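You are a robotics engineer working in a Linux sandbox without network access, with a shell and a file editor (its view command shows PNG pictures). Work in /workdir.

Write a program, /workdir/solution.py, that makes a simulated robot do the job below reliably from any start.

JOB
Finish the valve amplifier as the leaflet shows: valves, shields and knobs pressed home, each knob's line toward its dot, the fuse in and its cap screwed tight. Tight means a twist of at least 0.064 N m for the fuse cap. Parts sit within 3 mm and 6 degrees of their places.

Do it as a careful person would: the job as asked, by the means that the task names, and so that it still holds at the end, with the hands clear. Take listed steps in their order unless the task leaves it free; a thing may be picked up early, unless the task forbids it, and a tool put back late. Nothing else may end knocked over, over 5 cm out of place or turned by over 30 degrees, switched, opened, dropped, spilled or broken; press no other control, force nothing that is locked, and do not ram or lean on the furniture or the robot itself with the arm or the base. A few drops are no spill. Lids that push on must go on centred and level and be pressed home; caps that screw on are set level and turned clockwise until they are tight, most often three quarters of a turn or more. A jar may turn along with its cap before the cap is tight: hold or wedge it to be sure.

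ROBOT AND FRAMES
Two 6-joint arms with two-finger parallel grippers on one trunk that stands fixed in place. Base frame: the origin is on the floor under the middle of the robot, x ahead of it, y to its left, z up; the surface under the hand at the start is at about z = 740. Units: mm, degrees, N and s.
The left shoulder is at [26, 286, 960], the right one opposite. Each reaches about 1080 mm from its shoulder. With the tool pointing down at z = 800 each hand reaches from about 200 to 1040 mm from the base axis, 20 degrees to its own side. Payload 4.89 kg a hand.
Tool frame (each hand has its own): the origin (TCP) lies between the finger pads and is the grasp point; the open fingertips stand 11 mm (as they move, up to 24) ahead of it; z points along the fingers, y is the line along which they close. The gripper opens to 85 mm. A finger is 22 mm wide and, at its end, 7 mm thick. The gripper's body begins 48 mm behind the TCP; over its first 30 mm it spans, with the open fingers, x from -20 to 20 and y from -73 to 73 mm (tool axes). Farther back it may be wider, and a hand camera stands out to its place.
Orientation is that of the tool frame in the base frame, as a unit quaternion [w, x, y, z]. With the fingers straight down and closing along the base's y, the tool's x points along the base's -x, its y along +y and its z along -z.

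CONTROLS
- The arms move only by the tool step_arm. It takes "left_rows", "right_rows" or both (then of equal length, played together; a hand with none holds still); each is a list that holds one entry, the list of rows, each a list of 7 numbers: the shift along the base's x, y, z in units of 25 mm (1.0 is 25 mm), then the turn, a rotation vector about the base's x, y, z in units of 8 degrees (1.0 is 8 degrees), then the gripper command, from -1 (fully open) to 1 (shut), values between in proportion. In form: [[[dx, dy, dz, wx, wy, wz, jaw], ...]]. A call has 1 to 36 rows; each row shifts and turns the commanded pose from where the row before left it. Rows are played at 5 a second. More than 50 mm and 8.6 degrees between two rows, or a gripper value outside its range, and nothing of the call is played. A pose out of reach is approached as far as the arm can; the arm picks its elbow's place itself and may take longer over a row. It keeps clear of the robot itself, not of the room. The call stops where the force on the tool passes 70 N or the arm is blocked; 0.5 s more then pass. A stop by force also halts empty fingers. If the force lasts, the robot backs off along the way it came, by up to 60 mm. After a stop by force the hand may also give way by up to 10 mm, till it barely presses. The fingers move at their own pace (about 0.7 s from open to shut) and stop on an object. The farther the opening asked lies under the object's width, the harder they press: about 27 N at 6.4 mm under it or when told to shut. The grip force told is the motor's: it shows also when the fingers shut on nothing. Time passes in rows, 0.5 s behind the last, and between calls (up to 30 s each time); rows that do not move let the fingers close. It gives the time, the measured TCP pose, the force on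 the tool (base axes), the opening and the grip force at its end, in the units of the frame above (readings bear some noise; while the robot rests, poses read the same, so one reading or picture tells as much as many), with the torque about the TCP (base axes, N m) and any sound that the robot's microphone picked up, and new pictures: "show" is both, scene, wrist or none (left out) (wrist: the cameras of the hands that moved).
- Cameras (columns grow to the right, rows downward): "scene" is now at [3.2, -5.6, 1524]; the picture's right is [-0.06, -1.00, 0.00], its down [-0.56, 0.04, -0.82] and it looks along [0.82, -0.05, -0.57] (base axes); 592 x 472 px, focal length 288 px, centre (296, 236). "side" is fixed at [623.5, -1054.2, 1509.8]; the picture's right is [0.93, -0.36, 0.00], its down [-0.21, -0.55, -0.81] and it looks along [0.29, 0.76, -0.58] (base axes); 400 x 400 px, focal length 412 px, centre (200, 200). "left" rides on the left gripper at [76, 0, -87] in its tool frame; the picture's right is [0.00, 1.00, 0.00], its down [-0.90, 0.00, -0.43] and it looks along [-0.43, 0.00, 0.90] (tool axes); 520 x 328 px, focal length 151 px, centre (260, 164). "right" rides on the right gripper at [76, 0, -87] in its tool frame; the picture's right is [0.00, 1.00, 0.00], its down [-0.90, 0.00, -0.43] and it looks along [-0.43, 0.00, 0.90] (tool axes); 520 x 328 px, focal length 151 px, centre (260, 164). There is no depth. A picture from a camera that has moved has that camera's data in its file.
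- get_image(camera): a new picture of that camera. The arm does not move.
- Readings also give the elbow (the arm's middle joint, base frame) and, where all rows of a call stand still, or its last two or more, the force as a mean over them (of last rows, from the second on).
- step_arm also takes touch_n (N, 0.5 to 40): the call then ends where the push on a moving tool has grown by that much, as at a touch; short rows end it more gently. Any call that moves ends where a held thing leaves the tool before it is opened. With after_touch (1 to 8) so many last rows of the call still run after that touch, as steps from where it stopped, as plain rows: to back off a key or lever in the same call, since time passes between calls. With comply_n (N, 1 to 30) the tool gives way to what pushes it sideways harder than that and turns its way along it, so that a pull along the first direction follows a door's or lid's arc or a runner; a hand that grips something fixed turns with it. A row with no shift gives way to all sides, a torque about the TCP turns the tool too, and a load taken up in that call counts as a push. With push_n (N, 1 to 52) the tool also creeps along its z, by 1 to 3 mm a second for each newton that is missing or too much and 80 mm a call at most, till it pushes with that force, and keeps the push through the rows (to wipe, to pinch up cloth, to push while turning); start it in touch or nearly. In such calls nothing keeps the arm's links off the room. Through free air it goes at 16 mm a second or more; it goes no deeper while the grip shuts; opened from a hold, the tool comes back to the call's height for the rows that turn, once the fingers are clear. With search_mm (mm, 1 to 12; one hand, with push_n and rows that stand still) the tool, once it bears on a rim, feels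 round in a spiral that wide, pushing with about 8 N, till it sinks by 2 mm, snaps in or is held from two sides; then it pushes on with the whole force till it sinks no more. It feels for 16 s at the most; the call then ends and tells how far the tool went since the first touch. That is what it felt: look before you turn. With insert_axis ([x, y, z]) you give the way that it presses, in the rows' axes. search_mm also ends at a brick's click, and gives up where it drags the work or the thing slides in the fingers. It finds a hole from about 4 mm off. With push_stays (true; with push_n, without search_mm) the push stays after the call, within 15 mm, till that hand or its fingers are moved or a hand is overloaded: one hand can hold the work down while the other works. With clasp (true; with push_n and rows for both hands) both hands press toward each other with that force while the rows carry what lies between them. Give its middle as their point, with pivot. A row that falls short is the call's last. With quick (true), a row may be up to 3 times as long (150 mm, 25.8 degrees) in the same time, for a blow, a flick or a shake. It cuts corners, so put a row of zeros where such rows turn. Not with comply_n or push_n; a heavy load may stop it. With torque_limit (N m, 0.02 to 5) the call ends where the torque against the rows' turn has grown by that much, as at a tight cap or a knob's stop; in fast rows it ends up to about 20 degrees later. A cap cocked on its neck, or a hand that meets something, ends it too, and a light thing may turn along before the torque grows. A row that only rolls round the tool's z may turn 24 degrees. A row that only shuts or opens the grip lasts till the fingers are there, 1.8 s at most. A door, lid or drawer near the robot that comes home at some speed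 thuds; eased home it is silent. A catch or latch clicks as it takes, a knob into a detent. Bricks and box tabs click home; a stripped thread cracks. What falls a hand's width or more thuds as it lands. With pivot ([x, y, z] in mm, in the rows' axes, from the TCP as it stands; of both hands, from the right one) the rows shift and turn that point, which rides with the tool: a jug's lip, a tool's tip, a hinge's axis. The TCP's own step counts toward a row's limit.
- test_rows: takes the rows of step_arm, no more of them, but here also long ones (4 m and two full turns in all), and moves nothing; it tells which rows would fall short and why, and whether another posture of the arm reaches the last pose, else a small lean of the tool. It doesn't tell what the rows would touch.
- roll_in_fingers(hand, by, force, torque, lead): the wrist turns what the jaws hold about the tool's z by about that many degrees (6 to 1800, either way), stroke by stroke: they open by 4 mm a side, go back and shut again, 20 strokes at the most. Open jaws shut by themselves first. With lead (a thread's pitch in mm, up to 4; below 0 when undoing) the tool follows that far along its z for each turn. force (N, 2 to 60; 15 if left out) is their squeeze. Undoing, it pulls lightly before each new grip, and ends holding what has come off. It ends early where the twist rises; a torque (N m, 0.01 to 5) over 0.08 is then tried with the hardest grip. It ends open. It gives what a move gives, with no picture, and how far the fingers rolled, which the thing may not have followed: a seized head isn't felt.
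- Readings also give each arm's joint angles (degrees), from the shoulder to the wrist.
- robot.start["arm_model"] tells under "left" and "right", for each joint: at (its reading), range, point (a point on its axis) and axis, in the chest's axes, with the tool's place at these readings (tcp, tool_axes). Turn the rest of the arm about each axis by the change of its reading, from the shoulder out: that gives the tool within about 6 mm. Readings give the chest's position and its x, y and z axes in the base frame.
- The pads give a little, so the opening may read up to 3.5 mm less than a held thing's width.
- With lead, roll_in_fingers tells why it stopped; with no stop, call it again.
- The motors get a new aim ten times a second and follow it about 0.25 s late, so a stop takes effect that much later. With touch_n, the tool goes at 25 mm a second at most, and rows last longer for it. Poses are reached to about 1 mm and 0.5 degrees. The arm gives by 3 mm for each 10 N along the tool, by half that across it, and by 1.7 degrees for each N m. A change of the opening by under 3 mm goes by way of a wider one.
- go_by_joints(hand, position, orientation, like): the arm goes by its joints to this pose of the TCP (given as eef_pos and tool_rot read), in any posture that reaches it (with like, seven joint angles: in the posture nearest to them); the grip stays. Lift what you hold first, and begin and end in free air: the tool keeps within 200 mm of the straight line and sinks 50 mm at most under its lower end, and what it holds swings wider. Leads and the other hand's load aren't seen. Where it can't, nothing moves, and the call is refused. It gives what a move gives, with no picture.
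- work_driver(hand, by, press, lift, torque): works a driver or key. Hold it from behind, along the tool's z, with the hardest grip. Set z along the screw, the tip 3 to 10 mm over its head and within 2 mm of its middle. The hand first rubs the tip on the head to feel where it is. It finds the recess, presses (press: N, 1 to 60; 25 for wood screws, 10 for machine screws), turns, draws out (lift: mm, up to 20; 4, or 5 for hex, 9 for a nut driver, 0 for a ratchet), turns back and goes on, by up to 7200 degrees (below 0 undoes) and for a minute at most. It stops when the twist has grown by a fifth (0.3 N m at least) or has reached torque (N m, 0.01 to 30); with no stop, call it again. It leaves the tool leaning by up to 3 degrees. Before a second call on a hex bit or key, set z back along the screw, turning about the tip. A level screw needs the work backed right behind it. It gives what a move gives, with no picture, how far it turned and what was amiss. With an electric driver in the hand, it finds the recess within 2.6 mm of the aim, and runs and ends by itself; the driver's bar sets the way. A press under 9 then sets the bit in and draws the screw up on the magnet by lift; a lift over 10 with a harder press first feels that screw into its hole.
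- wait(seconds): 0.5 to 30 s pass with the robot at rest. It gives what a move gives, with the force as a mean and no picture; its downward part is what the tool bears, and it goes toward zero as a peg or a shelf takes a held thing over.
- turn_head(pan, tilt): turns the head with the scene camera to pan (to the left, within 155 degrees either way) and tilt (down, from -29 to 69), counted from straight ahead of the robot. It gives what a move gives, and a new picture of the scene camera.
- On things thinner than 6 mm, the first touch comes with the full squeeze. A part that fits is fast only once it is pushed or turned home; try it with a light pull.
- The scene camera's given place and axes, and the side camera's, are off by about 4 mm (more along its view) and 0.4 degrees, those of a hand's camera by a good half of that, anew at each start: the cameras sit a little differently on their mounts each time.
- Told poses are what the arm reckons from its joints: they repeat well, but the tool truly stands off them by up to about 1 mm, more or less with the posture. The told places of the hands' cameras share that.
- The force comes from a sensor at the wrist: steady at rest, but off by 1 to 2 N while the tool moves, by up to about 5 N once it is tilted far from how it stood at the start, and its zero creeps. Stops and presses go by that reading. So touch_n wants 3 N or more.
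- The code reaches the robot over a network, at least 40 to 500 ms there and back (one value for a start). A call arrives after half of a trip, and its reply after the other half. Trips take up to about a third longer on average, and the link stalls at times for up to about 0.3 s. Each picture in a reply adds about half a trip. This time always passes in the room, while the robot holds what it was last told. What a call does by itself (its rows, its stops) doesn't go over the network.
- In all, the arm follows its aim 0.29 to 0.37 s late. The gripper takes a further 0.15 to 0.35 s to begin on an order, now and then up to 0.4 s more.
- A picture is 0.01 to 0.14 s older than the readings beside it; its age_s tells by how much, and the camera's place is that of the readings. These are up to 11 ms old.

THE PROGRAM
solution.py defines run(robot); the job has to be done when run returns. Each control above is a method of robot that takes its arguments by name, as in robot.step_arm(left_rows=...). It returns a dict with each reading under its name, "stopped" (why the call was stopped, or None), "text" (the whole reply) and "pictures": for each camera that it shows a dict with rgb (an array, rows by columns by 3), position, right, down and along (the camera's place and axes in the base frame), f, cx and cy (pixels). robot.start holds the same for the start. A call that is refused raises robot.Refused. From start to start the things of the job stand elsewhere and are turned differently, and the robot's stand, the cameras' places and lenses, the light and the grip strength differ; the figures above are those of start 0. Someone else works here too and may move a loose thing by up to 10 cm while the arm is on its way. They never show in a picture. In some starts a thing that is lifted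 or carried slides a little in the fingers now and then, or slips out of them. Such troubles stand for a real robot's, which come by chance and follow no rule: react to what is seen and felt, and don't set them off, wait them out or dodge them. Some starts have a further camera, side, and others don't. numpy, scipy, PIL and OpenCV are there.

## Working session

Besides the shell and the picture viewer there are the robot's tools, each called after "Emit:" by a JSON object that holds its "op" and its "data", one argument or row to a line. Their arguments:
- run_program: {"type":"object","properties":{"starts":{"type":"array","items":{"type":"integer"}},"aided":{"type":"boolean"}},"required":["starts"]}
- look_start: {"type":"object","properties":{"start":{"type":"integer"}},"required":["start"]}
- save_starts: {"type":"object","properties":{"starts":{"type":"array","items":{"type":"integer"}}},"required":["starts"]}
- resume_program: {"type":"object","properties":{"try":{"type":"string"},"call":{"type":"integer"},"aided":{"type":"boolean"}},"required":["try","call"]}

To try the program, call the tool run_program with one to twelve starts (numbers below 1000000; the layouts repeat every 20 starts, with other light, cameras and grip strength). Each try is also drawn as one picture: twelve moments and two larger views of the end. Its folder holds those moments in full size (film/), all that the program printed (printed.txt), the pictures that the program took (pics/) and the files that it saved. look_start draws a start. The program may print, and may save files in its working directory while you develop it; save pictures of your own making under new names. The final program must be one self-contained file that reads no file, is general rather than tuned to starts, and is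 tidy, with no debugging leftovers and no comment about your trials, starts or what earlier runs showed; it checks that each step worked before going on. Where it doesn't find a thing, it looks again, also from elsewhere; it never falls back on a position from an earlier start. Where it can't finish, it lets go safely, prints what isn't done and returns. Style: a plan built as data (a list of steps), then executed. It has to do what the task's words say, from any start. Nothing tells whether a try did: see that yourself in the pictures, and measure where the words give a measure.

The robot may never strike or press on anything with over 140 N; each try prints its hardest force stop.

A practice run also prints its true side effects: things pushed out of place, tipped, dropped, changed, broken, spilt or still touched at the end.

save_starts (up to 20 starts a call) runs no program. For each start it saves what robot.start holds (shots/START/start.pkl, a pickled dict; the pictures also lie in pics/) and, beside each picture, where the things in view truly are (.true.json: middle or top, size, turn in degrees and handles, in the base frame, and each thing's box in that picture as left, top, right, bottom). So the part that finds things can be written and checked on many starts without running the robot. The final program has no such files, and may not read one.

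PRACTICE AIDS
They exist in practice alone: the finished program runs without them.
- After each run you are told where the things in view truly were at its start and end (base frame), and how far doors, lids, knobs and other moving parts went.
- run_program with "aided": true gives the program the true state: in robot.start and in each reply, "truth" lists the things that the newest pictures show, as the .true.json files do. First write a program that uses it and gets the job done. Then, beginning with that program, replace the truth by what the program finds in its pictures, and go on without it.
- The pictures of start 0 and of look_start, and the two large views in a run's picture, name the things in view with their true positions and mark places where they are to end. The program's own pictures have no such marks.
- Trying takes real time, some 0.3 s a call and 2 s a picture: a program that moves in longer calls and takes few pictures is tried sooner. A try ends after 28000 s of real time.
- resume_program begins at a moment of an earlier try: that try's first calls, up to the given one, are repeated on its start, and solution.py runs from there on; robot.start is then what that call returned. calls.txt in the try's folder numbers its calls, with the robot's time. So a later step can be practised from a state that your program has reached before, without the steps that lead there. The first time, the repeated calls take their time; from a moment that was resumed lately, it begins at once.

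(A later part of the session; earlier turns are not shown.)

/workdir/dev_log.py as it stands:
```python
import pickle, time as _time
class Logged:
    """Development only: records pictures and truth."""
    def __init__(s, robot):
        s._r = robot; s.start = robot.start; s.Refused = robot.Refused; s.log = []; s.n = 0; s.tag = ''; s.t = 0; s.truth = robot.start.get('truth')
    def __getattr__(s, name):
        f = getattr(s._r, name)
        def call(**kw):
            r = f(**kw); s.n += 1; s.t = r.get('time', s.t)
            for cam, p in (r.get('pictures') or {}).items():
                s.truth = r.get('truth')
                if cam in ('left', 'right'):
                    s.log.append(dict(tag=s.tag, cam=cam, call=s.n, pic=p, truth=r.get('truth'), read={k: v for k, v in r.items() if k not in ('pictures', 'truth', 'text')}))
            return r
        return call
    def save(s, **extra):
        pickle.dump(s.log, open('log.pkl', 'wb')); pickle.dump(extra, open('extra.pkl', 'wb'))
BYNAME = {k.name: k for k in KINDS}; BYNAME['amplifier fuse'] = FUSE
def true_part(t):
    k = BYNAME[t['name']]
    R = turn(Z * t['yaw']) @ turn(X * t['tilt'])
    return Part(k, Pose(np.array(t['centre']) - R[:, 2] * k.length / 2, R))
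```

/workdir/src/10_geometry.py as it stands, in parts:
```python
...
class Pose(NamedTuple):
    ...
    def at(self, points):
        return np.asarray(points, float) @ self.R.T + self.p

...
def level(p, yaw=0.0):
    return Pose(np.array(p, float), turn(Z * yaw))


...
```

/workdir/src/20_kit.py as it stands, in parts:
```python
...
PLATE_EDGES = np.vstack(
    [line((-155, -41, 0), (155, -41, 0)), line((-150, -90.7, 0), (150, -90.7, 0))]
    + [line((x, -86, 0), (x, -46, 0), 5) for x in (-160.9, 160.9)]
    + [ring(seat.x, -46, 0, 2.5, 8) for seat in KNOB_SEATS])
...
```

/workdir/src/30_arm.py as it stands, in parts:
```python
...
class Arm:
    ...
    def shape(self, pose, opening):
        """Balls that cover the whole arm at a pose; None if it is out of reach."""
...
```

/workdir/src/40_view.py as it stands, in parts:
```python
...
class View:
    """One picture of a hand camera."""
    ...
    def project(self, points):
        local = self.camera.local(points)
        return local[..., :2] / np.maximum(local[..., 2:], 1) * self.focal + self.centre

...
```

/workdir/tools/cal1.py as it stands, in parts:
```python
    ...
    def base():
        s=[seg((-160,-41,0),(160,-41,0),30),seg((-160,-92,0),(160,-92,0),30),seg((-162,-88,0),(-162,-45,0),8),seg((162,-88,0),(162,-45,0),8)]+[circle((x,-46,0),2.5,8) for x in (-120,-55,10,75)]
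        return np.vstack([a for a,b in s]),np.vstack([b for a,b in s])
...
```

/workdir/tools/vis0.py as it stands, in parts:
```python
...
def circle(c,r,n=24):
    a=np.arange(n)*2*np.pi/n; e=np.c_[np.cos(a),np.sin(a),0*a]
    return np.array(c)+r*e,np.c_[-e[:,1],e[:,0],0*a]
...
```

Emit:
{"op": "run_program", "data": {
  "starts": [20,21,22,25,27,28,29,31,33,36,38,39],
  "aided": true
}}

```text
start 20: the program ran to its end; ended at 144 s after 52 calls; force stops 0; side effects: none; picture: runs/010_start20/film.png
truly, at the start (base frame, mm): power valve middle [676.0, 282.0, 799.0], turned 83.0 degrees; power valve middle [906.0, -11.0, 799.0], turned 127.0 degrees; rectifier valve middle [906.0, 101.0, 789.0], turned -60.0 degrees; small valve middle [735.0, 225.0, 788.0], turned -90.0 degrees; small valve middle [800.0, 225.0, 788.0], turned -90.0 degrees; small valve middle [865.0, 225.0, 788.0], turned -90.0 degrees; valve shield middle [921.0, -102.0, 781.0], turned -124.0 degrees; valve shield middle [900.0, -227.0, 781.0], turned 43.0 degrees; valve shield middle [932.0, -379.0, 781.0], turned -180.0 degrees; fuse cap middle [923.0, -469.0, 761.0], turned -142.0 degrees; control knob middle [784.0, -310.0, 758.0], turned -102.0 degrees; control knob middle [776.0, -408.0, 758.0], turned 26.0 degrees; control knob middle [735.0, -536.0, 749.0], turned -103.0 degrees; control knob middle [659.0, -440.0, 758.0], turned 16.0 degrees; valve rack middle [785.0, 195.0, 757.0], turned -90.0 degrees; amplifier chassis middle [760.0, -70.0, 800.0], turned -90.0 degrees
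truly, at the end (base frame, mm): amplifier fuse middle [688.0, 195.0, 769.0], turned -90.0 degrees; power valve middle [676.0, 282.0, 799.0], turned 83.0 degrees; power valve middle [906.0, -11.0, 799.0], turned 127.0 degrees; rectifier valve middle [906.0, 101.0, 789.0], turned -60.0 degrees; small valve middle [735.0, 225.0, 788.0], turned -90.0 degrees; small valve middle [800.0, 225.0, 788.0], turned -90.0 degrees; small valve middle [865.0, 225.0, 788.0], turned -90.0 degrees; valve shield middle [921.0, -102.0, 781.0], turned -124.0 degrees; valve shield middle [900.0, -227.0, 781.0], turned 43.0 degrees; valve shield middle [932.0, -379.0, 781.0], turned -180.0 degrees; fuse cap middle [923.0, -469.0, 761.0], turned -142.0 degrees; control knob middle [784.0, -310.0, 758.0], turned -102.0 degrees; control knob middle [776.0, -408.0, 758.0], turned 26.0 degrees; control knob middle [735.0, -536.0, 749.0], turned -103.0 degrees; control knob middle [659.0, -440.0, 758.0], turned 16.0 degrees; amplifier chassis middle [760.0, -70.0, 800.0], turned -90.0 degrees
22.8 left [ 2.52  1.18 -1.57  0.14 -0.3   0.08] [760.3 -70.2 791.9] -90.1
39.3 right [ 0.79  1.78  2.71  0.02 -0.09  0.05] [758.6 -70.5 792.7] -90.12
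143.6 15 58 real 3094 212

start 21: the program ran to its end; ended at 162 s after 55 calls; force stops 0; side effects: none; picture: runs/010_start21/film.png
truly, at the start (base frame, mm): power valve middle [494.0, 398.0, 761.0], turned -87.0 degrees; power valve middle [514.0, 324.0, 790.0], turned -99.0 degrees; rectifier valve middle [577.0, 451.0, 789.0], turned 77.0 degrees; small valve middle [635.0, 375.0, 788.0], turned -90.0 degrees; small valve middle [700.0, 375.0, 788.0], turned -90.0 degrees; small valve middle [765.0, 375.0, 788.0], turned -90.0 degrees; valve shield middle [537.0, -55.0, 781.0], turned 177.0 degrees; valve shield middle [788.0, -160.0, 781.0], turned 19.0 degrees; valve shield middle [599.0, -131.0, 781.0], turned 53.0 degrees; fuse cap middle [584.0, -307.0, 761.0], turned 13.0 degrees; control knob middle [654.0, -270.0, 758.0], turned -74.0 degrees; control knob middle [540.0, -116.0, 758.0], turned 166.0 degrees; control knob middle [804.0, 100.0, 758.0], turned 88.0 degrees; control knob middle [791.0, -12.0, 758.0], turned 113.0 degrees; amplifier chassis middle [660.0, 80.0, 800.0], turned -90.0 degrees; amplifier project board middle [690.0, 80.0, 744.0], turned -90.0 degrees
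truly, at the end (base frame, mm): power valve middle [494.0, 398.0, 761.0], turned -87.0 degrees; power valve middle [514.0, 324.0, 790.0], turned -99.0 degrees; rectifier valve middle [577.0, 451.0, 789.0], turned 77.0 degrees; small valve middle [635.0, 375.0, 788.0], turned -90.0 degrees; small valve middle [700.0, 375.0, 788.0], turned -90.0 degrees; small valve middle [765.0, 375.0, 788.0], turned -90.0 degrees; valve shield middle [537.0, -55.0, 781.0], turned 177.0 degrees; valve shield middle [788.0, -160.0, 781.0], turned 19.0 degrees; valve shield middle [599.0, -131.0, 781.0], turned 53.0 degrees; fuse cap middle [584.0, -307.0, 761.0], turned 13.0 degrees; control knob middle [654.0, -270.0, 758.0], turned -74.0 degrees; control knob middle [540.0, -116.0, 758.0], turned 166.0 degrees; control knob middle [804.0, 100.0, 758.0], turned 88.0 degrees; control knob middle [791.0, -12.0, 758.0], turned 113.0 degrees; amplifier chassis middle [660.0, 80.0, 800.0], turned -90.0 degrees; amplifier project board middle [690.0, 80.0, 744.0], turned -90.0 degrees
23.8 left [ 4.05 -0.61 -1.95  0.27 -0.28  0.01] [660.6  80.1 792.5] -89.95
40.1 right [-3.52 -1.77 -2.27  0.13  0.17 -0.08] [660.5  79.9 794. ] -89.99
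161.8 15 61 real 3097 232

start 22: the program ran to its end; ended at 144 s after 52 calls; force stops 0; side effects: none; picture: runs/010_start22/film.png
truly, at the start (base frame, mm): power valve middle [832.0, 444.0, 799.0], turned 46.0 degrees; power valve middle [929.0, 142.0, 799.0], turned 176.0 degrees; rectifier valve middle [606.0, 109.0, 780.0], turned -109.0 degrees; small valve middle [735.0, 375.0, 788.0], turned -90.0 degrees; small valve middle [800.0, 375.0, 788.0], turned -90.0 degrees; small valve middle [865.0, 375.0, 788.0], turned -90.0 degrees; valve shield middle [830.0, -311.0, 781.0], turned 165.0 degrees; valve shield middle [607.0, -363.0, 772.0], turned 139.0 degrees; valve shield middle [760.0, -118.0, 781.0], turned -35.0 degrees; fuse cap middle [735.0, -242.0, 761.0], turned -95.0 degrees; control knob middle [909.0, -202.0, 758.0], turned 49.0 degrees; control knob middle [586.0, -36.0, 749.0], turned 73.0 degrees; control knob middle [916.0, -311.0, 758.0], turned 147.0 degrees; control knob middle [935.0, -154.0, 758.0], turned -104.0 degrees; valve rack middle [785.0, 345.0, 757.0], turned -90.0 degrees; amplifier chassis middle [760.0, 80.0, 800.0], turned -90.0 degrees
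truly, at the end (base frame, mm): power valve middle [832.0, 444.0, 799.0], turned 46.0 degrees; power valve middle [929.0, 142.0, 799.0], turned 176.0 degrees; rectifier valve middle [606.0, 109.0, 780.0], turned -109.0 degrees; small valve middle [735.0, 375.0, 788.0], turned -90.0 degrees; small valve middle [800.0, 375.0, 788.0], turned -90.0 degrees; small valve middle [865.0, 375.0, 788.0], turned -90.0 degrees; valve shield middle [830.0, -311.0, 781.0], turned 165.0 degrees; valve shield middle [607.0, -363.0, 772.0], turned 139.0 degrees; valve shield middle [760.0, -118.0, 781.0], turned -35.0 degrees; fuse cap middle [735.0, -242.0, 761.0], turned -95.0 degrees; control knob middle [909.0, -202.0, 758.0], turned 49.0 degrees; control knob middle [586.0, -36.0, 749.0], turned 73.0 degrees; control knob middle [916.0, -311.0, 758.0], turned 147.0 degrees; control knob middle [935.0, -154.0, 758.0], turned -104.0 degrees; amplifier chassis middle [760.0, 80.0, 800.0], turned -90.0 degrees; amplifier project board middle [790.0, 80.0, 744.0], turned -90.0 degrees
23.6 left [ 2.57 -0.11  2.9   0.18 -0.03 -0.2 ] [760.1  79.6 792.3] -89.8
39.8 right [ 1.06 -0.75  1.75  0.   -0.22 -0.09] [759.9  79.3 792.9] -89.91
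144.4 15 59 real 3037 218

start 25: the program ran to its end; ended at 154 s after 53 calls; force stops 0; side effects: none; picture: runs/010_start25/film.png
truly, at the start (base frame, mm): power valve middle [601.0, 456.0, 799.0], turned 131.0 degrees; power valve middle [791.0, 85.0, 799.0], turned 33.0 degrees; rectifier valve middle [766.0, 432.0, 789.0], turned 9.0 degrees; small valve middle [635.0, 375.0, 788.0], turned -90.0 degrees; small valve middle [700.0, 375.0, 788.0], turned -90.0 degrees; small valve middle [765.0, 375.0, 788.0], turned -90.0 degrees; valve shield middle [831.0, 16.0, 781.0], turned 147.0 degrees; valve shield middle [570.0, -237.0, 781.0], turned -68.0 degrees; valve shield middle [760.0, -169.0, 781.0], turned 73.0 degrees; fuse cap middle [834.0, -300.0, 761.0], turned -80.0 degrees; control knob middle [693.0, -141.0, 758.0], turned 66.0 degrees; control knob middle [841.0, -232.0, 758.0], turned -44.0 degrees; control knob middle [552.0, -120.0, 758.0], turned -5.0 degrees; control knob middle [715.0, -272.0, 758.0], turned 93.0 degrees; valve rack middle [685.0, 345.0, 757.0], turned -90.0 degrees; amplifier chassis middle [660.0, 80.0, 800.0], turned -90.0 degrees
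truly, at the end (base frame, mm): power valve middle [601.0, 456.0, 799.0], turned 131.0 degrees; power valve middle [791.0, 85.0, 799.0], turned 33.0 degrees; rectifier valve middle [766.0, 432.0, 789.0], turned 9.0 degrees; small valve middle [635.0, 375.0, 788.0], turned -90.0 degrees; small valve middle [700.0, 375.0, 788.0], turned -90.0 degrees; small valve middle [765.0, 375.0, 788.0], turned -90.0 degrees; valve shield middle [831.0, 16.0, 781.0], turned 147.0 degrees; valve shield middle [570.0, -237.0, 781.0], turned -68.0 degrees; valve shield middle [760.0, -169.0, 781.0], turned 73.0 degrees; fuse cap middle [834.0, -300.0, 761.0], turned -80.0 degrees; control knob middle [693.0, -141.0, 758.0], turned 66.0 degrees; control knob middle [841.0, -232.0, 758.0], turned -44.0 degrees; control knob middle [552.0, -120.0, 758.0], turned -5.0 degrees; control knob middle [715.0, -272.0, 758.0], turned 93.0 degrees; amplifier leaflet middle [963.0, 80.0, 873.0], turned -90.0 degrees; amplifier project board middle [690.0, 80.0, 744.0], turned -90.0 degrees
24.4 left [ 0.04  1.67  0.23  0.12 -0.11 -0.15] [660.8  80.1 793.1] -90.0
40.9 right [-2.31  0.29  3.36 -0.02  0.07  0.02] [660.6  79.9 793.1] -90.16
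153.9 15 59 real 2994 243

start 27: the program ran to its end; ended at 157 s after 51 calls; force stops 0; side effects: none; picture: runs/010_start27/film.png
truly, at the start (base frame, mm): power valve middle [896.0, 434.0, 799.0], turned 172.0 degrees; power valve middle [707.0, 459.0, 799.0], turned -114.0 degrees; rectifier valve middle [919.0, 322.0, 789.0], turned -108.0 degrees; small valve middle [735.0, 375.0, 788.0], turned -90.0 degrees; small valve middle [800.0, 375.0, 788.0], turned -90.0 degrees; small valve middle [865.0, 375.0, 788.0], turned -90.0 degrees; valve shield middle [917.0, -128.0, 781.0], turned 74.0 degrees; valve shield middle [630.0, -236.0, 781.0], turned -102.0 degrees; valve shield middle [877.0, -309.0, 781.0], turned 97.0 degrees; fuse cap middle [780.0, -120.0, 761.0], turned 125.0 degrees; control knob middle [687.0, -192.0, 758.0], turned 60.0 degrees; control knob middle [818.0, -346.0, 749.0], turned 45.0 degrees; control knob middle [923.0, -226.0, 758.0], turned -51.0 degrees; control knob middle [816.0, -229.0, 758.0], turned 51.0 degrees; valve rack middle [785.0, 345.0, 757.0], turned -90.0 degrees; amplifier chassis middle [760.0, 80.0, 800.0], turned -90.0 degrees
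truly, at the end (base frame, mm): amplifier fuse middle [688.0, 345.0, 769.0], turned -90.0 degrees; power valve middle [896.0, 434.0, 799.0], turned 172.0 degrees; power valve middle [707.0, 459.0, 799.0], turned -114.0 degrees; rectifier valve middle [919.0, 322.0, 789.0], turned -108.0 degrees; small valve middle [735.0, 375.0, 788.0], turned -90.0 degrees; small valve middle [800.0, 375.0, 788.0], turned -90.0 degrees; small valve middle [865.0, 375.0, 788.0], turned -90.0 degrees; valve shield middle [917.0, -128.0, 781.0], turned 74.0 degrees; valve shield middle [630.0, -236.0, 781.0], turned -102.0 degrees; valve shield middle [877.0, -309.0, 781.0], turned 97.0 degrees; fuse cap middle [780.0, -120.0, 761.0], turned 125.0 degrees; control knob middle [687.0, -192.0, 758.0], turned 60.0 degrees; control knob middle [818.0, -346.0, 749.0], turned 45.0 degrees; control knob middle [923.0, -226.0, 758.0], turned -51.0 degrees; control knob middle [816.0, -229.0, 758.0], turned 51.0 degrees; valve rack middle [785.0, 345.0, 757.0], turned -90.0 degrees
25.0 left [ 2.01 -1.86 -2.17  0.36  0.05  0.03] [759.9  79.7 792.7] -89.88
42.5 right [ 2.06 -0.42 -1.08  0.3   0.02 -0.11] [759.4  80.1 793.6] -89.97
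156.4 15 59 real 2994 240

start 28: the program ran to its end; ended at 173 s after 53 calls; force stops 0; side effects: none; picture: runs/010_start28/film.png
truly, at the start (base frame, mm): power valve middle [829.0, 230.0, 799.0], turned 163.0 degrees; power valve middle [666.0, 287.0, 799.0], turned -91.0 degrees; rectifier valve middle [492.0, 81.0, 780.0], turned -69.0 degrees; small valve middle [635.0, 225.0, 788.0], turned -90.0 degrees; small valve middle [700.0, 225.0, 788.0], turned -90.0 degrees; small valve middle [765.0, 225.0, 788.0], turned -90.0 degrees; valve shield middle [535.0, -236.0, 781.0], turned 177.0 degrees; valve shield middle [799.0, -79.0, 781.0], turned -115.0 degrees; valve shield middle [692.0, -468.0, 781.0], turned 40.0 degrees; fuse cap middle [814.0, -450.0, 761.0], turned 146.0 degrees; control knob middle [459.0, -136.0, 749.0], turned 177.0 degrees; control knob middle [574.0, -379.0, 758.0], turned 35.0 degrees; control knob middle [630.0, -433.0, 758.0], turned 31.0 degrees; control knob middle [851.0, -403.0, 758.0], turned -102.0 degrees; valve rack middle [685.0, 195.0, 757.0], turned -90.0 degrees; amplifier chassis middle [660.0, -70.0, 800.0], turned -90.0 degrees
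truly, at the end (base frame, mm): amplifier fuse middle [588.0, 195.0, 769.0], turned -90.0 degrees; power valve middle [829.0, 230.0, 799.0], turned 163.0 degrees; power valve middle [666.0, 287.0, 799.0], turned -91.0 degrees; rectifier valve middle [492.0, 81.0, 780.0], turned -69.0 degrees; small valve middle [635.0, 225.0, 788.0], turned -90.0 degrees; small valve middle [700.0, 225.0, 788.0], turned -90.0 degrees; small valve middle [765.0, 225.0, 788.0], turned -90.0 degrees; valve shield middle [535.0, -236.0, 781.0], turned 177.0 degrees; valve shield middle [799.0, -79.0, 781.0], turned -115.0 degrees; valve shield middle [692.0, -468.0, 781.0], turned 40.0 degrees; fuse cap middle [814.0, -450.0, 761.0], turned 146.0 degrees; control knob middle [459.0, -136.0, 749.0], turned 177.0 degrees; control knob middle [574.0, -379.0, 758.0], turned 35.0 degrees; control knob middle [851.0, -403.0, 758.0], turned -102.0 degrees; amplifier chassis middle [660.0, -70.0, 800.0], turned -90.0 degrees; amplifier project board middle [690.0, -70.0, 744.0], turned -90.0 degrees
26.3 left [-0.49 -0.03 -1.36 -0.15  0.02 -0.09] [658.6 -70.6 791.6] -90.23
45.0 right [ 0.01 -0.44 -1.71  0.08  0.1  -0.03] [659.2 -69.8 792.6] -90.0
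172.6 15 59 real 3041 238

start 29: the program ran to its end; ended at 168 s after 53 calls; force stops 0; side effects: none; picture: runs/010_start29/film.png
truly, at the start (base frame, mm): power valve middle [608.0, 169.0, 790.0], turned -33.0 degrees; power valve middle [690.0, 418.0, 799.0], turned -169.0 degrees; rectifier valve middle [924.0, 280.0, 789.0], turned 30.0 degrees; small valve middle [735.0, 375.0, 788.0], turned -90.0 degrees; small valve middle [800.0, 375.0, 788.0], turned -90.0 degrees; small valve middle [865.0, 375.0, 788.0], turned -90.0 degrees; valve shield middle [843.0, -228.0, 781.0], turned -115.0 degrees; valve shield middle [755.0, -357.0, 754.0], turned 2.0 degrees; valve shield middle [862.0, -393.0, 772.0], turned 142.0 degrees; fuse cap middle [637.0, -211.0, 761.0], turned -2.0 degrees; control knob middle [773.0, -240.0, 758.0], turned -54.0 degrees; control knob middle [817.0, -127.0, 758.0], turned -141.0 degrees; control knob middle [812.0, -291.0, 758.0], turned 51.0 degrees; valve rack middle [785.0, 345.0, 757.0], turned -90.0 degrees; amplifier chassis middle [760.0, 80.0, 800.0], turned -90.0 degrees
truly, at the end (base frame, mm): amplifier fuse middle [688.0, 345.0, 769.0], turned -90.0 degrees; power valve middle [608.0, 169.0, 790.0], turned -33.0 degrees; power valve middle [690.0, 418.0, 799.0], turned -169.0 degrees; rectifier valve middle [924.0, 280.0, 789.0], turned 30.0 degrees; small valve middle [735.0, 375.0, 788.0], turned -90.0 degrees; small valve middle [800.0, 375.0, 788.0], turned -90.0 degrees; small valve middle [865.0, 375.0, 788.0], turned -90.0 degrees; valve shield middle [843.0, -228.0, 781.0], turned -115.0 degrees; valve shield middle [755.0, -357.0, 754.0], turned 2.0 degrees;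 valve shield middle [862.0, -393.0, 772.0], turned 142.0 degrees; fuse cap middle [637.0, -211.0, 761.0], turned -2.0 degrees; control knob middle [773.0, -240.0, 758.0], turned -54.0 degrees; control knob middle [817.0, -127.0, 758.0], turned -141.0 degrees; control knob middle [812.0, -291.0, 758.0], turned 51.0 degrees; valve rack middle [785.0, 345.0, 757.0], turned -90.0 degrees; amplifier chassis middle [760.0, 80.0, 800.0], turned -90.0 degrees
24.4 left [-0.06 -0.91 -3.16  0.1  -0.39  0.28] [760.4  80.1 793.2] -90.15
41.5 right [-0.35 -0.73  1.3   0.24 -0.01 -0.23] [761.   80.6 793.2] -90.01
167.7 15 61 real 2994 255

start 31: the program ran to its end; ended at 176 s after 57 calls; force stops 0; side effects: none; picture: runs/010_start31/film.png
truly, at the start (base frame, mm): power valve middle [741.0, 55.0, 799.0], turned -178.0 degrees; power valve middle [797.0, 284.0, 799.0], turned 83.0 degrees; rectifier valve middle [681.0, 327.0, 789.0], turned 103.0 degrees; small valve middle [585.0, 275.0, 788.0], turned -90.0 degrees; small valve middle [650.0, 275.0, 788.0], turned -90.0 degrees; small valve middle [715.0, 275.0, 788.0], turned -90.0 degrees; valve shield middle [618.0, -374.0, 781.0], turned 169.0 degrees; valve shield middle [734.0, -460.0, 754.0], turned -178.0 degrees; valve shield middle [492.0, -301.0, 781.0], turned -116.0 degrees; fuse cap middle [755.0, -119.0, 761.0], turned -158.0 degrees; control knob middle [552.0, -319.0, 758.0], turned 158.0 degrees; control knob middle [499.0, -232.0, 758.0], turned 9.0 degrees; control knob middle [383.0, -123.0, 749.0], turned 102.0 degrees; control knob middle [835.0, -286.0, 752.0], turned 52.0 degrees; amplifier chassis middle [610.0, -20.0, 800.0], turned -90.0 degrees; amplifier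 project board middle [640.0, -20.0, 744.0], turned -90.0 degrees
truly, at the end (base frame, mm): power valve middle [741.0, 55.0, 799.0], turned -178.0 degrees; power valve middle [797.0, 284.0, 799.0], turned 83.0 degrees; rectifier valve middle [681.0, 327.0, 789.0], turned 103.0 degrees; small valve middle [585.0, 275.0, 788.0], turned -90.0 degrees; small valve middle [650.0, 275.0, 788.0], turned -90.0 degrees; small valve middle [715.0, 275.0, 788.0], turned -90.0 degrees; valve shield middle [617.0, -373.0, 781.0], turned 166.0 degrees; valve shield middle [734.0, -460.0, 754.0], turned -178.0 degrees; valve shield middle [492.0, -301.0, 781.0], turned -116.0 degrees; fuse cap middle [755.0, -119.0, 761.0], turned -158.0 degrees; control knob middle [552.0, -319.0, 758.0], turned 158.0 degrees; control knob middle [499.0, -232.0, 758.0], turned 9.0 degrees; control knob middle [383.0, -123.0, 749.0], turned 102.0 degrees; control knob middle [835.0, -286.0, 752.0], turned 52.0 degrees; valve rack middle [635.0, 245.0, 757.0], turned -90.0 degrees
22.5 left [-1.25  0.84 -1.56 -0.02 -0.32  0.13] [609.8 -19.8 792.2] -90.32
38.2 right [ 0.29 -0.21 -0.86 -0.13 -0.06 -0.34] [610.5 -20.1 792.6] -90.06
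175.5 15 63 real 3096 247

start 33: the program ran to its end; ended at 177 s after 55 calls; force stops 0; side effects: none; picture: runs/010_start33/film.png
truly, at the start (base frame, mm): power valve middle [843.0, 7.0, 799.0], turned -79.0 degrees; power valve middle [676.0, 419.0, 799.0], turned -171.0 degrees; rectifier valve middle [857.0, 120.0, 789.0], turned -103.0 degrees; small valve middle [685.0, 325.0, 788.0], turned -90.0 degrees; small valve middle [750.0, 325.0, 788.0], turned -90.0 degrees; small valve middle [815.0, 325.0, 788.0], turned -90.0 degrees; valve shield middle [882.0, -201.0, 781.0], turned -117.0 degrees; valve shield middle [941.0, -295.0, 755.0], turned -90.0 degrees; valve shield middle [895.0, -264.0, 781.0], turned -36.0 degrees; fuse cap middle [817.0, -362.0, 761.0], turned -170.0 degrees; control knob middle [629.0, -330.0, 758.0], turned 176.0 degrees; control knob middle [518.0, -297.0, 749.0], turned 28.0 degrees; control knob middle [537.0, -95.0, 749.0], turned -74.0 degrees; control knob middle [635.0, -259.0, 758.0], turned 146.0 degrees; valve rack middle [735.0, 295.0, 757.0], turned -90.0 degrees; amplifier chassis middle [710.0, 30.0, 800.0], turned -90.0 degrees
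truly, at the end (base frame, mm): power valve middle [843.0, 7.0, 799.0], turned -79.0 degrees; power valve middle [676.0, 419.0, 799.0], turned -171.0 degrees; rectifier valve middle [857.0, 120.0, 789.0], turned -103.0 degrees; small valve middle [685.0, 325.0, 788.0], turned -90.0 degrees; small valve middle [750.0, 325.0, 788.0], turned -90.0 degrees; small valve middle [815.0, 325.0, 788.0], turned -90.0 degrees; valve shield middle [882.0, -201.0, 781.0], turned -117.0 degrees; valve shield middle [941.0, -295.0, 755.0], turned -90.0 degrees; valve shield middle [895.0, -264.0, 781.0], turned -36.0 degrees; fuse cap middle [817.0, -362.0, 761.0], turned -170.0 degrees; control knob middle [518.0, -297.0, 749.0], turned 28.0 degrees; control knob middle [537.0, -95.0, 749.0], turned -74.0 degrees; amplifier chassis middle [710.0, 30.0, 800.0], turned -90.0 degrees; amplifier project board middle [740.0, 30.0, 744.0], turned -90.0 degrees; amplifier leaflet middle [1021.0, 10.0, 873.0], turned -91.0 degrees
25.8 left [-2.5  -2.03 -1.32 -0.1   0.08  0.05] [710.8  29.9 792.5] -90.0
44.2 right [-2.53  1.27 -1.7   0.07 -0.07 -0.03] [710.   29.5 793. ] -89.89
176.9 15 61 real 2994 264

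start 36: the program ran to its end; ended at 188 s after 59 calls; force stops 0; side effects: none; picture: runs/010_start36/film.png
truly, at the start (base frame, mm): power valve middle [505.0, 89.0, 755.0], turned 93.0 degrees; power valve middle [561.0, 199.0, 790.0], turned -92.0 degrees; rectifier valve middle [611.0, 331.0, 789.0], turned 116.0 degrees; small valve middle [685.0, 275.0, 788.0], turned -90.0 degrees; small valve middle [750.0, 275.0, 788.0], turned -90.0 degrees; small valve middle [815.0, 275.0, 788.0], turned -90.0 degrees; valve shield middle [608.0, -293.0, 781.0], turned 158.0 degrees; valve shield middle [759.0, -223.0, 781.0], turned 33.0 degrees; valve shield middle [690.0, -223.0, 781.0], turned 28.0 degrees; fuse cap middle [757.0, -377.0, 761.0], turned -90.0 degrees; control knob middle [547.0, -149.0, 752.0], turned -120.0 degrees; control knob middle [902.0, -379.0, 758.0], turned 132.0 degrees; control knob middle [840.0, -207.0, 758.0], turned -67.0 degrees; control knob middle [712.0, -446.0, 752.0], turned 176.0 degrees; valve rack middle [735.0, 245.0, 757.0], turned -90.0 degrees; amplifier chassis middle [710.0, -20.0, 800.0], turned -90.0 degrees
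truly, at the end (base frame, mm): amplifier fuse middle [638.0, 245.0, 769.0], turned -90.0 degrees; power valve middle [505.0, 89.0, 755.0], turned 93.0 degrees; power valve middle [561.0, 199.0, 790.0], turned -92.0 degrees; rectifier valve middle [611.0, 331.0, 789.0], turned 116.0 degrees; small valve middle [685.0, 275.0, 788.0], turned -90.0 degrees; small valve middle [750.0, 275.0, 788.0], turned -90.0 degrees; small valve middle [815.0, 275.0, 788.0], turned -90.0 degrees; valve shield middle [608.0, -293.0, 781.0], turned 158.0 degrees; valve shield middle [690.0, -223.0, 781.0], turned 28.0 degrees; fuse cap middle [757.0, -377.0, 761.0], turned -90.0 degrees; control knob middle [547.0, -149.0, 752.0], turned -120.0 degrees; control knob middle [902.0, -379.0, 758.0], turned 132.0 degrees; control knob middle [712.0, -446.0, 752.0], turned 176.0 degrees; amplifier chassis middle [710.0, -20.0, 800.0], turned -90.0 degrees; amplifier project board middle [740.0, -20.0, 744.0], turned -90.0 degrees; valve rack middle [735.0, 245.0, 757.0], turned -90.0 degrees
23.2 left [-0.5  -0.54 -2.95 -0.07  0.23 -0.23] [709.1 -20.3 792.2] -90.16
40.2 right [ 1.06  1.02 -4.67 -0.06 -0.45 -0.02] [709.6 -19.1 792.9] -90.24
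187.7 15 65 real 3099 250

start 38: the program ran to its end; ended at 172 s after 61 calls; force stops 0; side effects: none; picture: runs/010_start38/film.png
truly, at the start (base frame, mm): power valve middle [748.0, 116.0, 764.0], turned -4.0 degrees; power valve middle [820.0, 341.0, 761.0], turned 140.0 degrees; rectifier valve middle [881.0, 223.0, 755.0], turned 89.0 degrees; small valve middle [585.0, 275.0, 788.0], turned -90.0 degrees; small valve middle [650.0, 275.0, 788.0], turned -90.0 degrees; small valve middle [715.0, 275.0, 788.0], turned -90.0 degrees; valve shield middle [476.0, -230.0, 781.0], turned 35.0 degrees; valve shield middle [654.0, -227.0, 781.0], turned -178.0 degrees; valve shield middle [748.0, -344.0, 781.0], turned 45.0 degrees; fuse cap middle [559.0, -326.0, 761.0], turned -148.0 degrees; control knob middle [541.0, -405.0, 758.0], turned -127.0 degrees; control knob middle [545.0, -249.0, 758.0], turned -130.0 degrees; control knob middle [788.0, -428.0, 755.0], turned -17.0 degrees; control knob middle [624.0, -461.0, 749.0], turned -57.0 degrees; valve rack middle [635.0, 245.0, 757.0], turned -90.0 degrees; amplifier chassis middle [610.0, -20.0, 800.0], turned -90.0 degrees
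truly, at the end (base frame, mm): power valve middle [748.0, 116.0, 764.0], turned -4.0 degrees; power valve middle [820.0, 341.0, 761.0], turned 140.0 degrees; rectifier valve middle [881.0, 223.0, 755.0], turned 89.0 degrees; small valve middle [585.0, 275.0, 788.0], turned -90.0 degrees; small valve middle [650.0, 275.0, 788.0], turned -90.0 degrees; small valve middle [715.0, 275.0, 788.0], turned -90.0 degrees; valve shield middle [476.0, -230.0, 781.0], turned 35.0 degrees; valve shield middle [654.0, -227.0, 781.0], turned -178.0 degrees; valve shield middle [748.0, -344.0, 781.0], turned 45.0 degrees; fuse cap middle [559.0, -326.0, 761.0], turned -148.0 degrees; control knob middle [541.0, -405.0, 758.0], turned -127.0 degrees; control knob middle [545.0, -249.0, 758.0], turned -130.0 degrees; control knob middle [788.0, -428.0, 755.0], turned -17.0 degrees; control knob middle [624.0, -461.0, 749.0], turned -57.0 degrees; amplifier leaflet middle [913.0, -20.0, 873.0], turned -90.0 degrees; amplifier project board middle [640.0, -20.0, 744.0], turned -90.0 degrees
22.4 left [-0.41  1.41  0.51 -0.19 -0.   -0.27] [609.1 -20.3 791.5] -89.96
37.6 right [-2.76  2.04 -1.92 -0.24 -0.27 -0.04] [610.2 -20.5 793.5] -90.22
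trouble the right arm didn't get through (it fell short)
171.8 15 67 real 3038 260

start 39: the program ran to its end; ended at 189 s after 59 calls; force stops 0; side effects: none; picture: runs/010_start39/film.png
truly, at the start (base frame, mm): power valve middle [840.0, 217.0, 799.0], turned -177.0 degrees; power valve middle [639.0, 450.0, 764.0], turned 3.0 degrees; rectifier valve middle [877.0, 281.0, 789.0], turned -105.0 degrees; small valve middle [685.0, 374.0, 788.0], turned -90.0 degrees; small valve middle [750.0, 374.0, 788.0], turned -89.0 degrees; small valve middle [815.0, 375.0, 788.0], turned -89.0 degrees; valve shield middle [616.0, -255.0, 781.0], turned -53.0 degrees; valve shield middle [954.0, -230.0, 754.0], turned 92.0 degrees; valve shield middle [778.0, -259.0, 781.0], turned -66.0 degrees; fuse cap middle [652.0, -146.0, 761.0], turned -107.0 degrees; control knob middle [524.0, 143.0, 749.0], turned -134.0 degrees; control knob middle [852.0, -122.0, 758.0], turned -97.0 degrees; control knob middle [934.0, -165.0, 752.0], turned -102.0 degrees; control knob middle [840.0, -356.0, 749.0], turned 87.0 degrees; valve rack middle [735.0, 344.0, 757.0], turned -89.0 degrees; amplifier chassis middle [710.0, 80.0, 800.0], turned -90.0 degrees
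truly, at the end (base frame, mm): amplifier fuse middle [638.0, 343.0, 769.0], turned -86.0 degrees; power valve middle [840.0, 217.0, 799.0], turned -177.0 degrees; power valve middle [639.0, 450.0, 764.0], turned 3.0 degrees; rectifier valve middle [877.0, 281.0, 789.0], turned -105.0 degrees; small valve middle [685.0, 374.0, 788.0], turned -90.0 degrees; small valve middle [750.0, 374.0, 788.0], turned -89.0 degrees; small valve middle [815.0, 375.0, 788.0], turned -89.0 degrees; valve shield middle [616.0, -255.0, 781.0], turned -53.0 degrees; valve shield middle [954.0, -230.0, 754.0], turned 92.0 degrees; valve shield middle [778.0, -259.0, 781.0], turned -66.0 degrees; fuse cap middle [652.0, -146.0, 761.0], turned -107.0 degrees; control knob middle [524.0, 143.0, 749.0], turned -134.0 degrees; control knob middle [852.0, -122.0, 758.0], turned -97.0 degrees; control knob middle [934.0, -165.0, 752.0], turned -102.0 degrees; control knob middle [840.0, -356.0, 749.0], turned 87.0 degrees; amplifier project board middle [740.0, 80.0, 744.0], turned -90.0 degrees
25.9 left [-0.59  2.91  0.89 -0.07 -0.11 -0.13] [710.1  79.3 791.8] -90.1
43.8 right [ 4.47 -3.56  1.09 -0.02 -1.49  1.55] [711.8  80.1 788. ] -91.9
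188.9 15 65 real 3034 264
```

Emit:
{"op": "run_program", "data": {
  "starts": [30,32,34,35,37],
  "aided": true
}}

```text
start 30: the program ran to its end; ended at 162 s after 53 calls; force stops 0; side effects: none; picture: runs/011_start30/film.png
truly, at the start (base frame, mm): power valve middle [677.0, 297.0, 799.0], turned 26.0 degrees; power valve middle [548.0, 309.0, 799.0], turned -44.0 degrees; rectifier valve middle [495.0, 177.0, 789.0], turned -52.0 degrees; small valve middle [585.0, 225.0, 788.0], turned -90.0 degrees; small valve middle [650.0, 225.0, 788.0], turned -90.0 degrees; small valve middle [715.0, 225.0, 788.0], turned -90.0 degrees; valve shield middle [777.0, -108.0, 781.0], turned -135.0 degrees; valve shield middle [863.0, -458.0, 772.0], turned -133.0 degrees; valve shield middle [737.0, -514.0, 772.0], turned -48.0 degrees; fuse cap middle [523.0, -375.0, 761.0], turned -90.0 degrees; control knob middle [690.0, -289.0, 758.0], turned -69.0 degrees; control knob middle [795.0, -384.0, 758.0], turned -23.0 degrees; control knob middle [679.0, -446.0, 758.0], turned -41.0 degrees; control knob middle [603.0, -305.0, 758.0], turned 19.0 degrees; valve rack middle [635.0, 195.0, 757.0], turned -90.0 degrees; amplifier chassis middle [610.0, -70.0, 800.0], turned -90.0 degrees
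truly, at the end (base frame, mm): amplifier fuse middle [538.0, 195.0, 769.0], turned -90.0 degrees; power valve middle [677.0, 297.0, 799.0], turned 26.0 degrees; power valve middle [548.0, 309.0, 799.0], turned -44.0 degrees; rectifier valve middle [495.0, 177.0, 789.0], turned -52.0 degrees; small valve middle [585.0, 225.0, 788.0], turned -90.0 degrees; small valve middle [650.0, 225.0, 788.0], turned -90.0 degrees; small valve middle [715.0, 225.0, 788.0], turned -90.0 degrees; valve shield middle [777.0, -108.0, 781.0], turned -135.0 degrees; valve shield middle [863.0, -458.0, 772.0], turned -133.0 degrees; valve shield middle [737.0, -514.0, 772.0], turned -48.0 degrees; fuse cap middle [523.0, -375.0, 761.0], turned -90.0 degrees; control knob middle [690.0, -289.0, 758.0], turned -69.0 degrees; control knob middle [795.0, -384.0, 758.0], turned -23.0 degrees; control knob middle [679.0, -446.0, 758.0], turned -41.0 degrees; control knob middle [603.0, -305.0, 758.0], turned 19.0 degrees; amplifier leaflet middle [913.0, -70.0, 873.0], turned -90.0 degrees
24.9 left [-1.85  3.8   0.55  0.15 -1.02  1.64] [607.6 -70.4 797.2] -91.93
42.0 right [ 0.47  0.27  0.02  0.15 -0.29 -0.17] [609.3 -70.2 792.6] -89.95
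161.5 15 59 real 3903 182

start 32: the program ran to its end; ended at 149 s after 51 calls; force stops 0; side effects: none; picture: runs/011_start32/film.png
truly, at the start (base frame, mm): power valve middle [730.0, 331.0, 799.0], turned -117.0 degrees; power valve middle [647.0, 333.0, 799.0], turned -86.0 degrees; rectifier valve middle [803.0, 343.0, 789.0], turned 75.0 degrees; small valve middle [735.0, 275.0, 788.0], turned -90.0 degrees; small valve middle [800.0, 275.0, 788.0], turned -90.0 degrees; small valve middle [865.0, 275.0, 788.0], turned -90.0 degrees; valve shield middle [950.0, -271.0, 781.0], turned 57.0 degrees; valve shield middle [730.0, -412.0, 781.0], turned 103.0 degrees; valve shield middle [705.0, -362.0, 781.0], turned 34.0 degrees; fuse cap middle [634.0, -180.0, 761.0], turned 73.0 degrees; control knob middle [562.0, -101.0, 749.0], turned -53.0 degrees; control knob middle [807.0, -507.0, 749.0], turned -69.0 degrees; control knob middle [733.0, -498.0, 749.0], turned 125.0 degrees; control knob middle [892.0, -28.0, 758.0], turned -85.0 degrees; amplifier chassis middle [760.0, -20.0, 800.0], turned -90.0 degrees
truly, at the end (base frame, mm): power valve middle [730.0, 331.0, 799.0], turned -117.0 degrees; power valve middle [647.0, 333.0, 799.0], turned -86.0 degrees; rectifier valve middle [803.0, 343.0, 789.0], turned 75.0 degrees; small valve middle [735.0, 275.0, 788.0], turned -90.0 degrees; small valve middle [800.0, 275.0, 788.0], turned -90.0 degrees; small valve middle [865.0, 275.0, 788.0], turned -90.0 degrees; valve shield middle [950.0, -271.0, 781.0], turned 57.0 degrees; valve shield middle [730.0, -412.0, 781.0], turned 103.0 degrees; valve shield middle [705.0, -362.0, 781.0], turned 34.0 degrees;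 fuse cap middle [634.0, -180.0, 761.0], turned 73.0 degrees; control knob middle [562.0, -101.0, 749.0], turned -53.0 degrees; control knob middle [807.0, -507.0, 749.0], turned -69.0 degrees; control knob middle [733.0, -498.0, 749.0], turned 125.0 degrees; control knob middle [892.0, -28.0, 758.0], turned -85.0 degrees
23.9 left [ 2.05  0.31 -2.26 -0.21 -0.08  0.09] [760.  -20.  791.9] -90.12
40.8 right [-0.29  1.71 -3.72  0.04 -0.04  0.01] [760.1 -20.3 793.3] -89.97
148.5 15 58 real 3904 158

start 34: the program ran to its end; ended at 164 s after 53 calls; force stops 0; side effects: none; picture: runs/011_start34/film.png
truly, at the start (base frame, mm): power valve middle [743.0, 416.0, 799.0], turned 117.0 degrees; power valve middle [873.0, 45.0, 799.0], turned -32.0 degrees; rectifier valve middle [605.0, 362.0, 789.0], turned -156.0 degrees; small valve middle [685.0, 325.0, 788.0], turned -90.0 degrees; small valve middle [750.0, 325.0, 788.0], turned -90.0 degrees; small valve middle [815.0, 325.0, 788.0], turned -90.0 degrees; valve shield middle [853.0, -347.0, 781.0], turned -16.0 degrees; valve shield middle [577.0, -201.0, 781.0], turned 31.0 degrees; valve shield middle [653.0, -309.0, 781.0], turned -174.0 degrees; fuse cap middle [806.0, -403.0, 752.0], turned 88.0 degrees; control knob middle [862.0, -280.0, 758.0], turned 86.0 degrees; control knob middle [829.0, -204.0, 758.0], turned -125.0 degrees; control knob middle [755.0, -446.0, 749.0], turned -3.0 degrees; control knob middle [759.0, -306.0, 758.0], turned -136.0 degrees; valve rack middle [735.0, 295.0, 757.0], turned -90.0 degrees; amplifier chassis middle [710.0, 30.0, 800.0], turned -90.0 degrees
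truly, at the end (base frame, mm): amplifier fuse middle [638.0, 295.0, 769.0], turned -90.0 degrees; power valve middle [743.0, 416.0, 799.0], turned 117.0 degrees; power valve middle [873.0, 45.0, 799.0], turned -32.0 degrees; rectifier valve middle [605.0, 362.0, 789.0], turned -156.0 degrees; small valve middle [685.0, 325.0, 788.0], turned -90.0 degrees; small valve middle [750.0, 325.0, 788.0], turned -90.0 degrees; small valve middle [815.0, 325.0, 788.0], turned -90.0 degrees; valve shield middle [853.0, -347.0, 781.0], turned -16.0 degrees; valve shield middle [577.0, -201.0, 781.0], turned 31.0 degrees; valve shield middle [653.0, -309.0, 781.0], turned -174.0 degrees; control knob middle [862.0, -280.0, 758.0], turned 86.0 degrees; control knob middle [829.0, -204.0, 758.0], turned -125.0 degrees; control knob middle [755.0, -446.0, 749.0], turned -3.0 degrees; control knob middle [759.0, -306.0, 758.0], turned -136.0 degrees; amplifier chassis middle [710.0, 30.0, 800.0], turned -90.0 degrees; amplifier project board middle [740.0, 30.0, 744.0], turned -90.0 degrees
23.8 left [-0.09  0.5  -1.44  0.17  0.   -0.25] [710.1  28.8 792.1] -89.93
40.8 right [-0.87 -0.47  5.14 -0.04  0.06 -0.03] [709.9  28.6 793.1] -89.93
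163.8 15 59 real 3904 178

start 35: the program ran to its end; ended at 176 s after 55 calls; force stops 0; side effects: none; picture: runs/011_start35/film.png
truly, at the start (base frame, mm): power valve middle [712.0, 442.0, 799.0], turned 118.0 degrees; power valve middle [543.0, 321.0, 799.0], turned 84.0 degrees; rectifier valve middle [848.0, 340.0, 789.0], turned 120.0 degrees; small valve middle [635.0, 375.0, 788.0], turned -90.0 degrees; small valve middle [700.0, 375.0, 788.0], turned -90.0 degrees; small valve middle [765.0, 375.0, 788.0], turned -90.0 degrees; valve shield middle [729.0, -138.0, 781.0], turned -63.0 degrees; valve shield middle [716.0, -247.0, 781.0], turned 172.0 degrees; valve shield middle [480.0, -167.0, 755.0], turned -92.0 degrees; fuse cap middle [558.0, -275.0, 761.0], turned 153.0 degrees; control knob middle [773.0, -258.0, 758.0], turned 174.0 degrees; control knob middle [793.0, 43.0, 758.0], turned 134.0 degrees; control knob middle [487.0, -76.0, 749.0], turned 55.0 degrees; control knob middle [732.0, -358.0, 749.0], turned 2.0 degrees; valve rack middle [685.0, 345.0, 757.0], turned -90.0 degrees; amplifier chassis middle [660.0, 80.0, 800.0], turned -90.0 degrees
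truly, at the end (base frame, mm): power valve middle [712.0, 442.0, 799.0], turned 118.0 degrees; power valve middle [543.0, 321.0, 799.0], turned 84.0 degrees; rectifier valve middle [848.0, 340.0, 789.0], turned 120.0 degrees; small valve middle [635.0, 375.0, 788.0], turned -90.0 degrees; small valve middle [700.0, 375.0, 788.0], turned -90.0 degrees; small valve middle [765.0, 375.0, 788.0], turned -90.0 degrees; valve shield middle [729.0, -138.0, 781.0], turned -63.0 degrees; valve shield middle [716.0, -247.0, 781.0], turned 172.0 degrees; valve shield middle [480.0, -167.0, 755.0], turned -92.0 degrees; fuse cap middle [558.0, -275.0, 761.0], turned 153.0 degrees; control knob middle [773.0, -258.0, 758.0], turned 174.0 degrees; control knob middle [487.0, -76.0, 749.0], turned 55.0 degrees; control knob middle [732.0, -358.0, 749.0], turned 2.0 degrees; valve rack middle [685.0, 345.0, 757.0], turned -90.0 degrees; amplifier chassis middle [660.0, 80.0, 800.0], turned -90.0 degrees; amplifier project board middle [690.0, 80.0, 744.0], turned -90.0 degrees
25.0 left [-1.04  0.03 -0.13  0.11 -0.23 -0.04] [660.1  79.4 791.8] -89.99
42.6 right [-0.16  0.39  1.01 -0.   -0.09  0.02] [659.3  79.1 793.2] -89.94
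175.4 15 61 real 3903 186

start 37: the program ran to its end; ended at 170 s after 56 calls; force stops 0; side effects: none; picture: runs/011_start37/film.png
truly, at the start (base frame, mm): power valve middle [852.0, 172.0, 799.0], turned -79.0 degrees; power valve middle [848.0, 40.0, 799.0], turned 75.0 degrees; rectifier valve middle [882.0, 407.0, 789.0], turned 142.0 degrees; small valve middle [685.0, 375.0, 788.0], turned -90.0 degrees; small valve middle [750.0, 375.0, 788.0], turned -90.0 degrees; small valve middle [815.0, 375.0, 788.0], turned -90.0 degrees; valve shield middle [862.0, -133.0, 781.0], turned 167.0 degrees; valve shield middle [677.0, -357.0, 755.0], turned -159.0 degrees; valve shield middle [654.0, -278.0, 781.0], turned -36.0 degrees; fuse cap middle [749.0, -390.0, 752.0], turned 14.0 degrees; control knob middle [624.0, -195.0, 758.0], turned -108.0 degrees; control knob middle [844.0, -216.0, 758.0], turned 140.0 degrees; control knob middle [862.0, -360.0, 749.0], turned -71.0 degrees; control knob middle [582.0, 62.0, 758.0], turned 72.0 degrees; valve rack middle [735.0, 345.0, 757.0], turned -90.0 degrees; amplifier chassis middle [710.0, 80.0, 800.0], turned -90.0 degrees
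truly, at the end (base frame, mm): amplifier fuse middle [638.0, 345.0, 769.0], turned -90.0 degrees; power valve middle [852.0, 172.0, 799.0], turned -79.0 degrees; power valve middle [848.0, 40.0, 799.0], turned 75.0 degrees; rectifier valve middle [882.0, 407.0, 789.0], turned 142.0 degrees; small valve middle [685.0, 375.0, 788.0], turned -90.0 degrees; small valve middle [750.0, 375.0, 788.0], turned -90.0 degrees; small valve middle [815.0, 375.0, 788.0], turned -90.0 degrees; valve shield middle [862.0, -133.0, 781.0], turned 167.0 degrees; valve shield middle [677.0, -357.0, 755.0], turned -159.0 degrees; valve shield middle [654.0, -278.0, 781.0], turned -36.0 degrees; fuse cap middle [749.0, -390.0, 752.0], turned 14.0 degrees; control knob middle [624.0, -195.0, 758.0], turned -108.0 degrees; control knob middle [844.0, -216.0, 758.0], turned 140.0 degrees; control knob middle [862.0, -360.0, 749.0], turned -71.0 degrees; control knob middle [582.0, 62.0, 758.0], turned 72.0 degrees; valve rack middle [735.0, 345.0, 757.0], turned -90.0 degrees
23.4 left [ 1.32  0.19  2.29 -0.25  0.06 -0.01] [710.3  79.6 792.5] -90.09
39.7 right [-0.24  1.76 -0.32 -0.    0.16 -0.19] [710.   79.5 793.2] -89.98
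trouble the right arm didn't get through (it fell short)
170.2 15 62 real 3940 162
```

```bash
cd /workdir
du -sh runs; free -m
```

```text
1.2G	runs
               total        used        free      shared  buff/cache   available
Mem:            3984         350        3355          13         503        3634
Swap:              0           0           0
```

```bash
cd /workdir && cat > tools/base.py <<'E'
import pickle,glob,types,sys,os,time
os.chdir('/workdir')
exec(''.join(open(f).read() for f in sorted(glob.glob('src/*.py')))+open('dev_log.py').read())
def load(run):
    log=pickle.load(open(run+'/log.pkl','rb')); ex=pickle.load(open(run+'/extra.pkl','rb'))
    return log,ex
def fake_arms(ex=None):
    return {n:types.SimpleNamespace(name=n,mount=(ex[n][0].copy() if ex and n in ex else np.zeros(6))) for n in('left','right')}
def true_chassis(log):
    for l in log:
        for t in l['truth'] or []:
            if t['name']=='amplifier chassis': return level((*t['centre'][:2],794),t['yaw'])
def sheet(ims,cols,path='v/a.png'):
    h=max(i.shape[0] for i in ims); w=max(i.shape[1] for i in ims)
    rows=(len(ims)+cols-1)//cols; out=np.zeros((rows*h,cols*w,3),np.uint8)
    for k,i in enumerate(ims): out[k//cols*h:k//cols*h+i.shape[0],k%cols*w:k%cols*w+i.shape[1]]=np.clip(i,0,255)
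    cv2.imwrite(path,out[...,::-1])
STATIC=sorted(glob.glob('runs/009_*')+glob.glob('runs/010_*')+glob.glob('runs/011_*'))
E
cat > tools/cal2.py <<'E'
exec(open('/workdir/tools/base.py').read())
log,ex=load('runs/011_start30'); arms=fake_arms(); ch=true_chassis(log)
vs=[View(l['pic'],arms['left']) for l in log if l['tag']=='cal' and l['cam']=='left']
ims=[]
for v in vs[:4]:
    im=cv2.resize(v.rgb,None,fx=2,fy=2,interpolation=cv2.INTER_CUBIC).clip(0,255).astype(np.uint8)
    for p in v.project(ch.at(PLATE_EDGES[:,:3])): cv2.circle(im,tuple(((p+.5)*2-.5).round().astype(int).tolist()),1,(255,0,0),-1)
    ims.append(im[:420,150:890])
sheet(ims,2)
E
python3 tools/cal2.py
```

```text
(no output)
```

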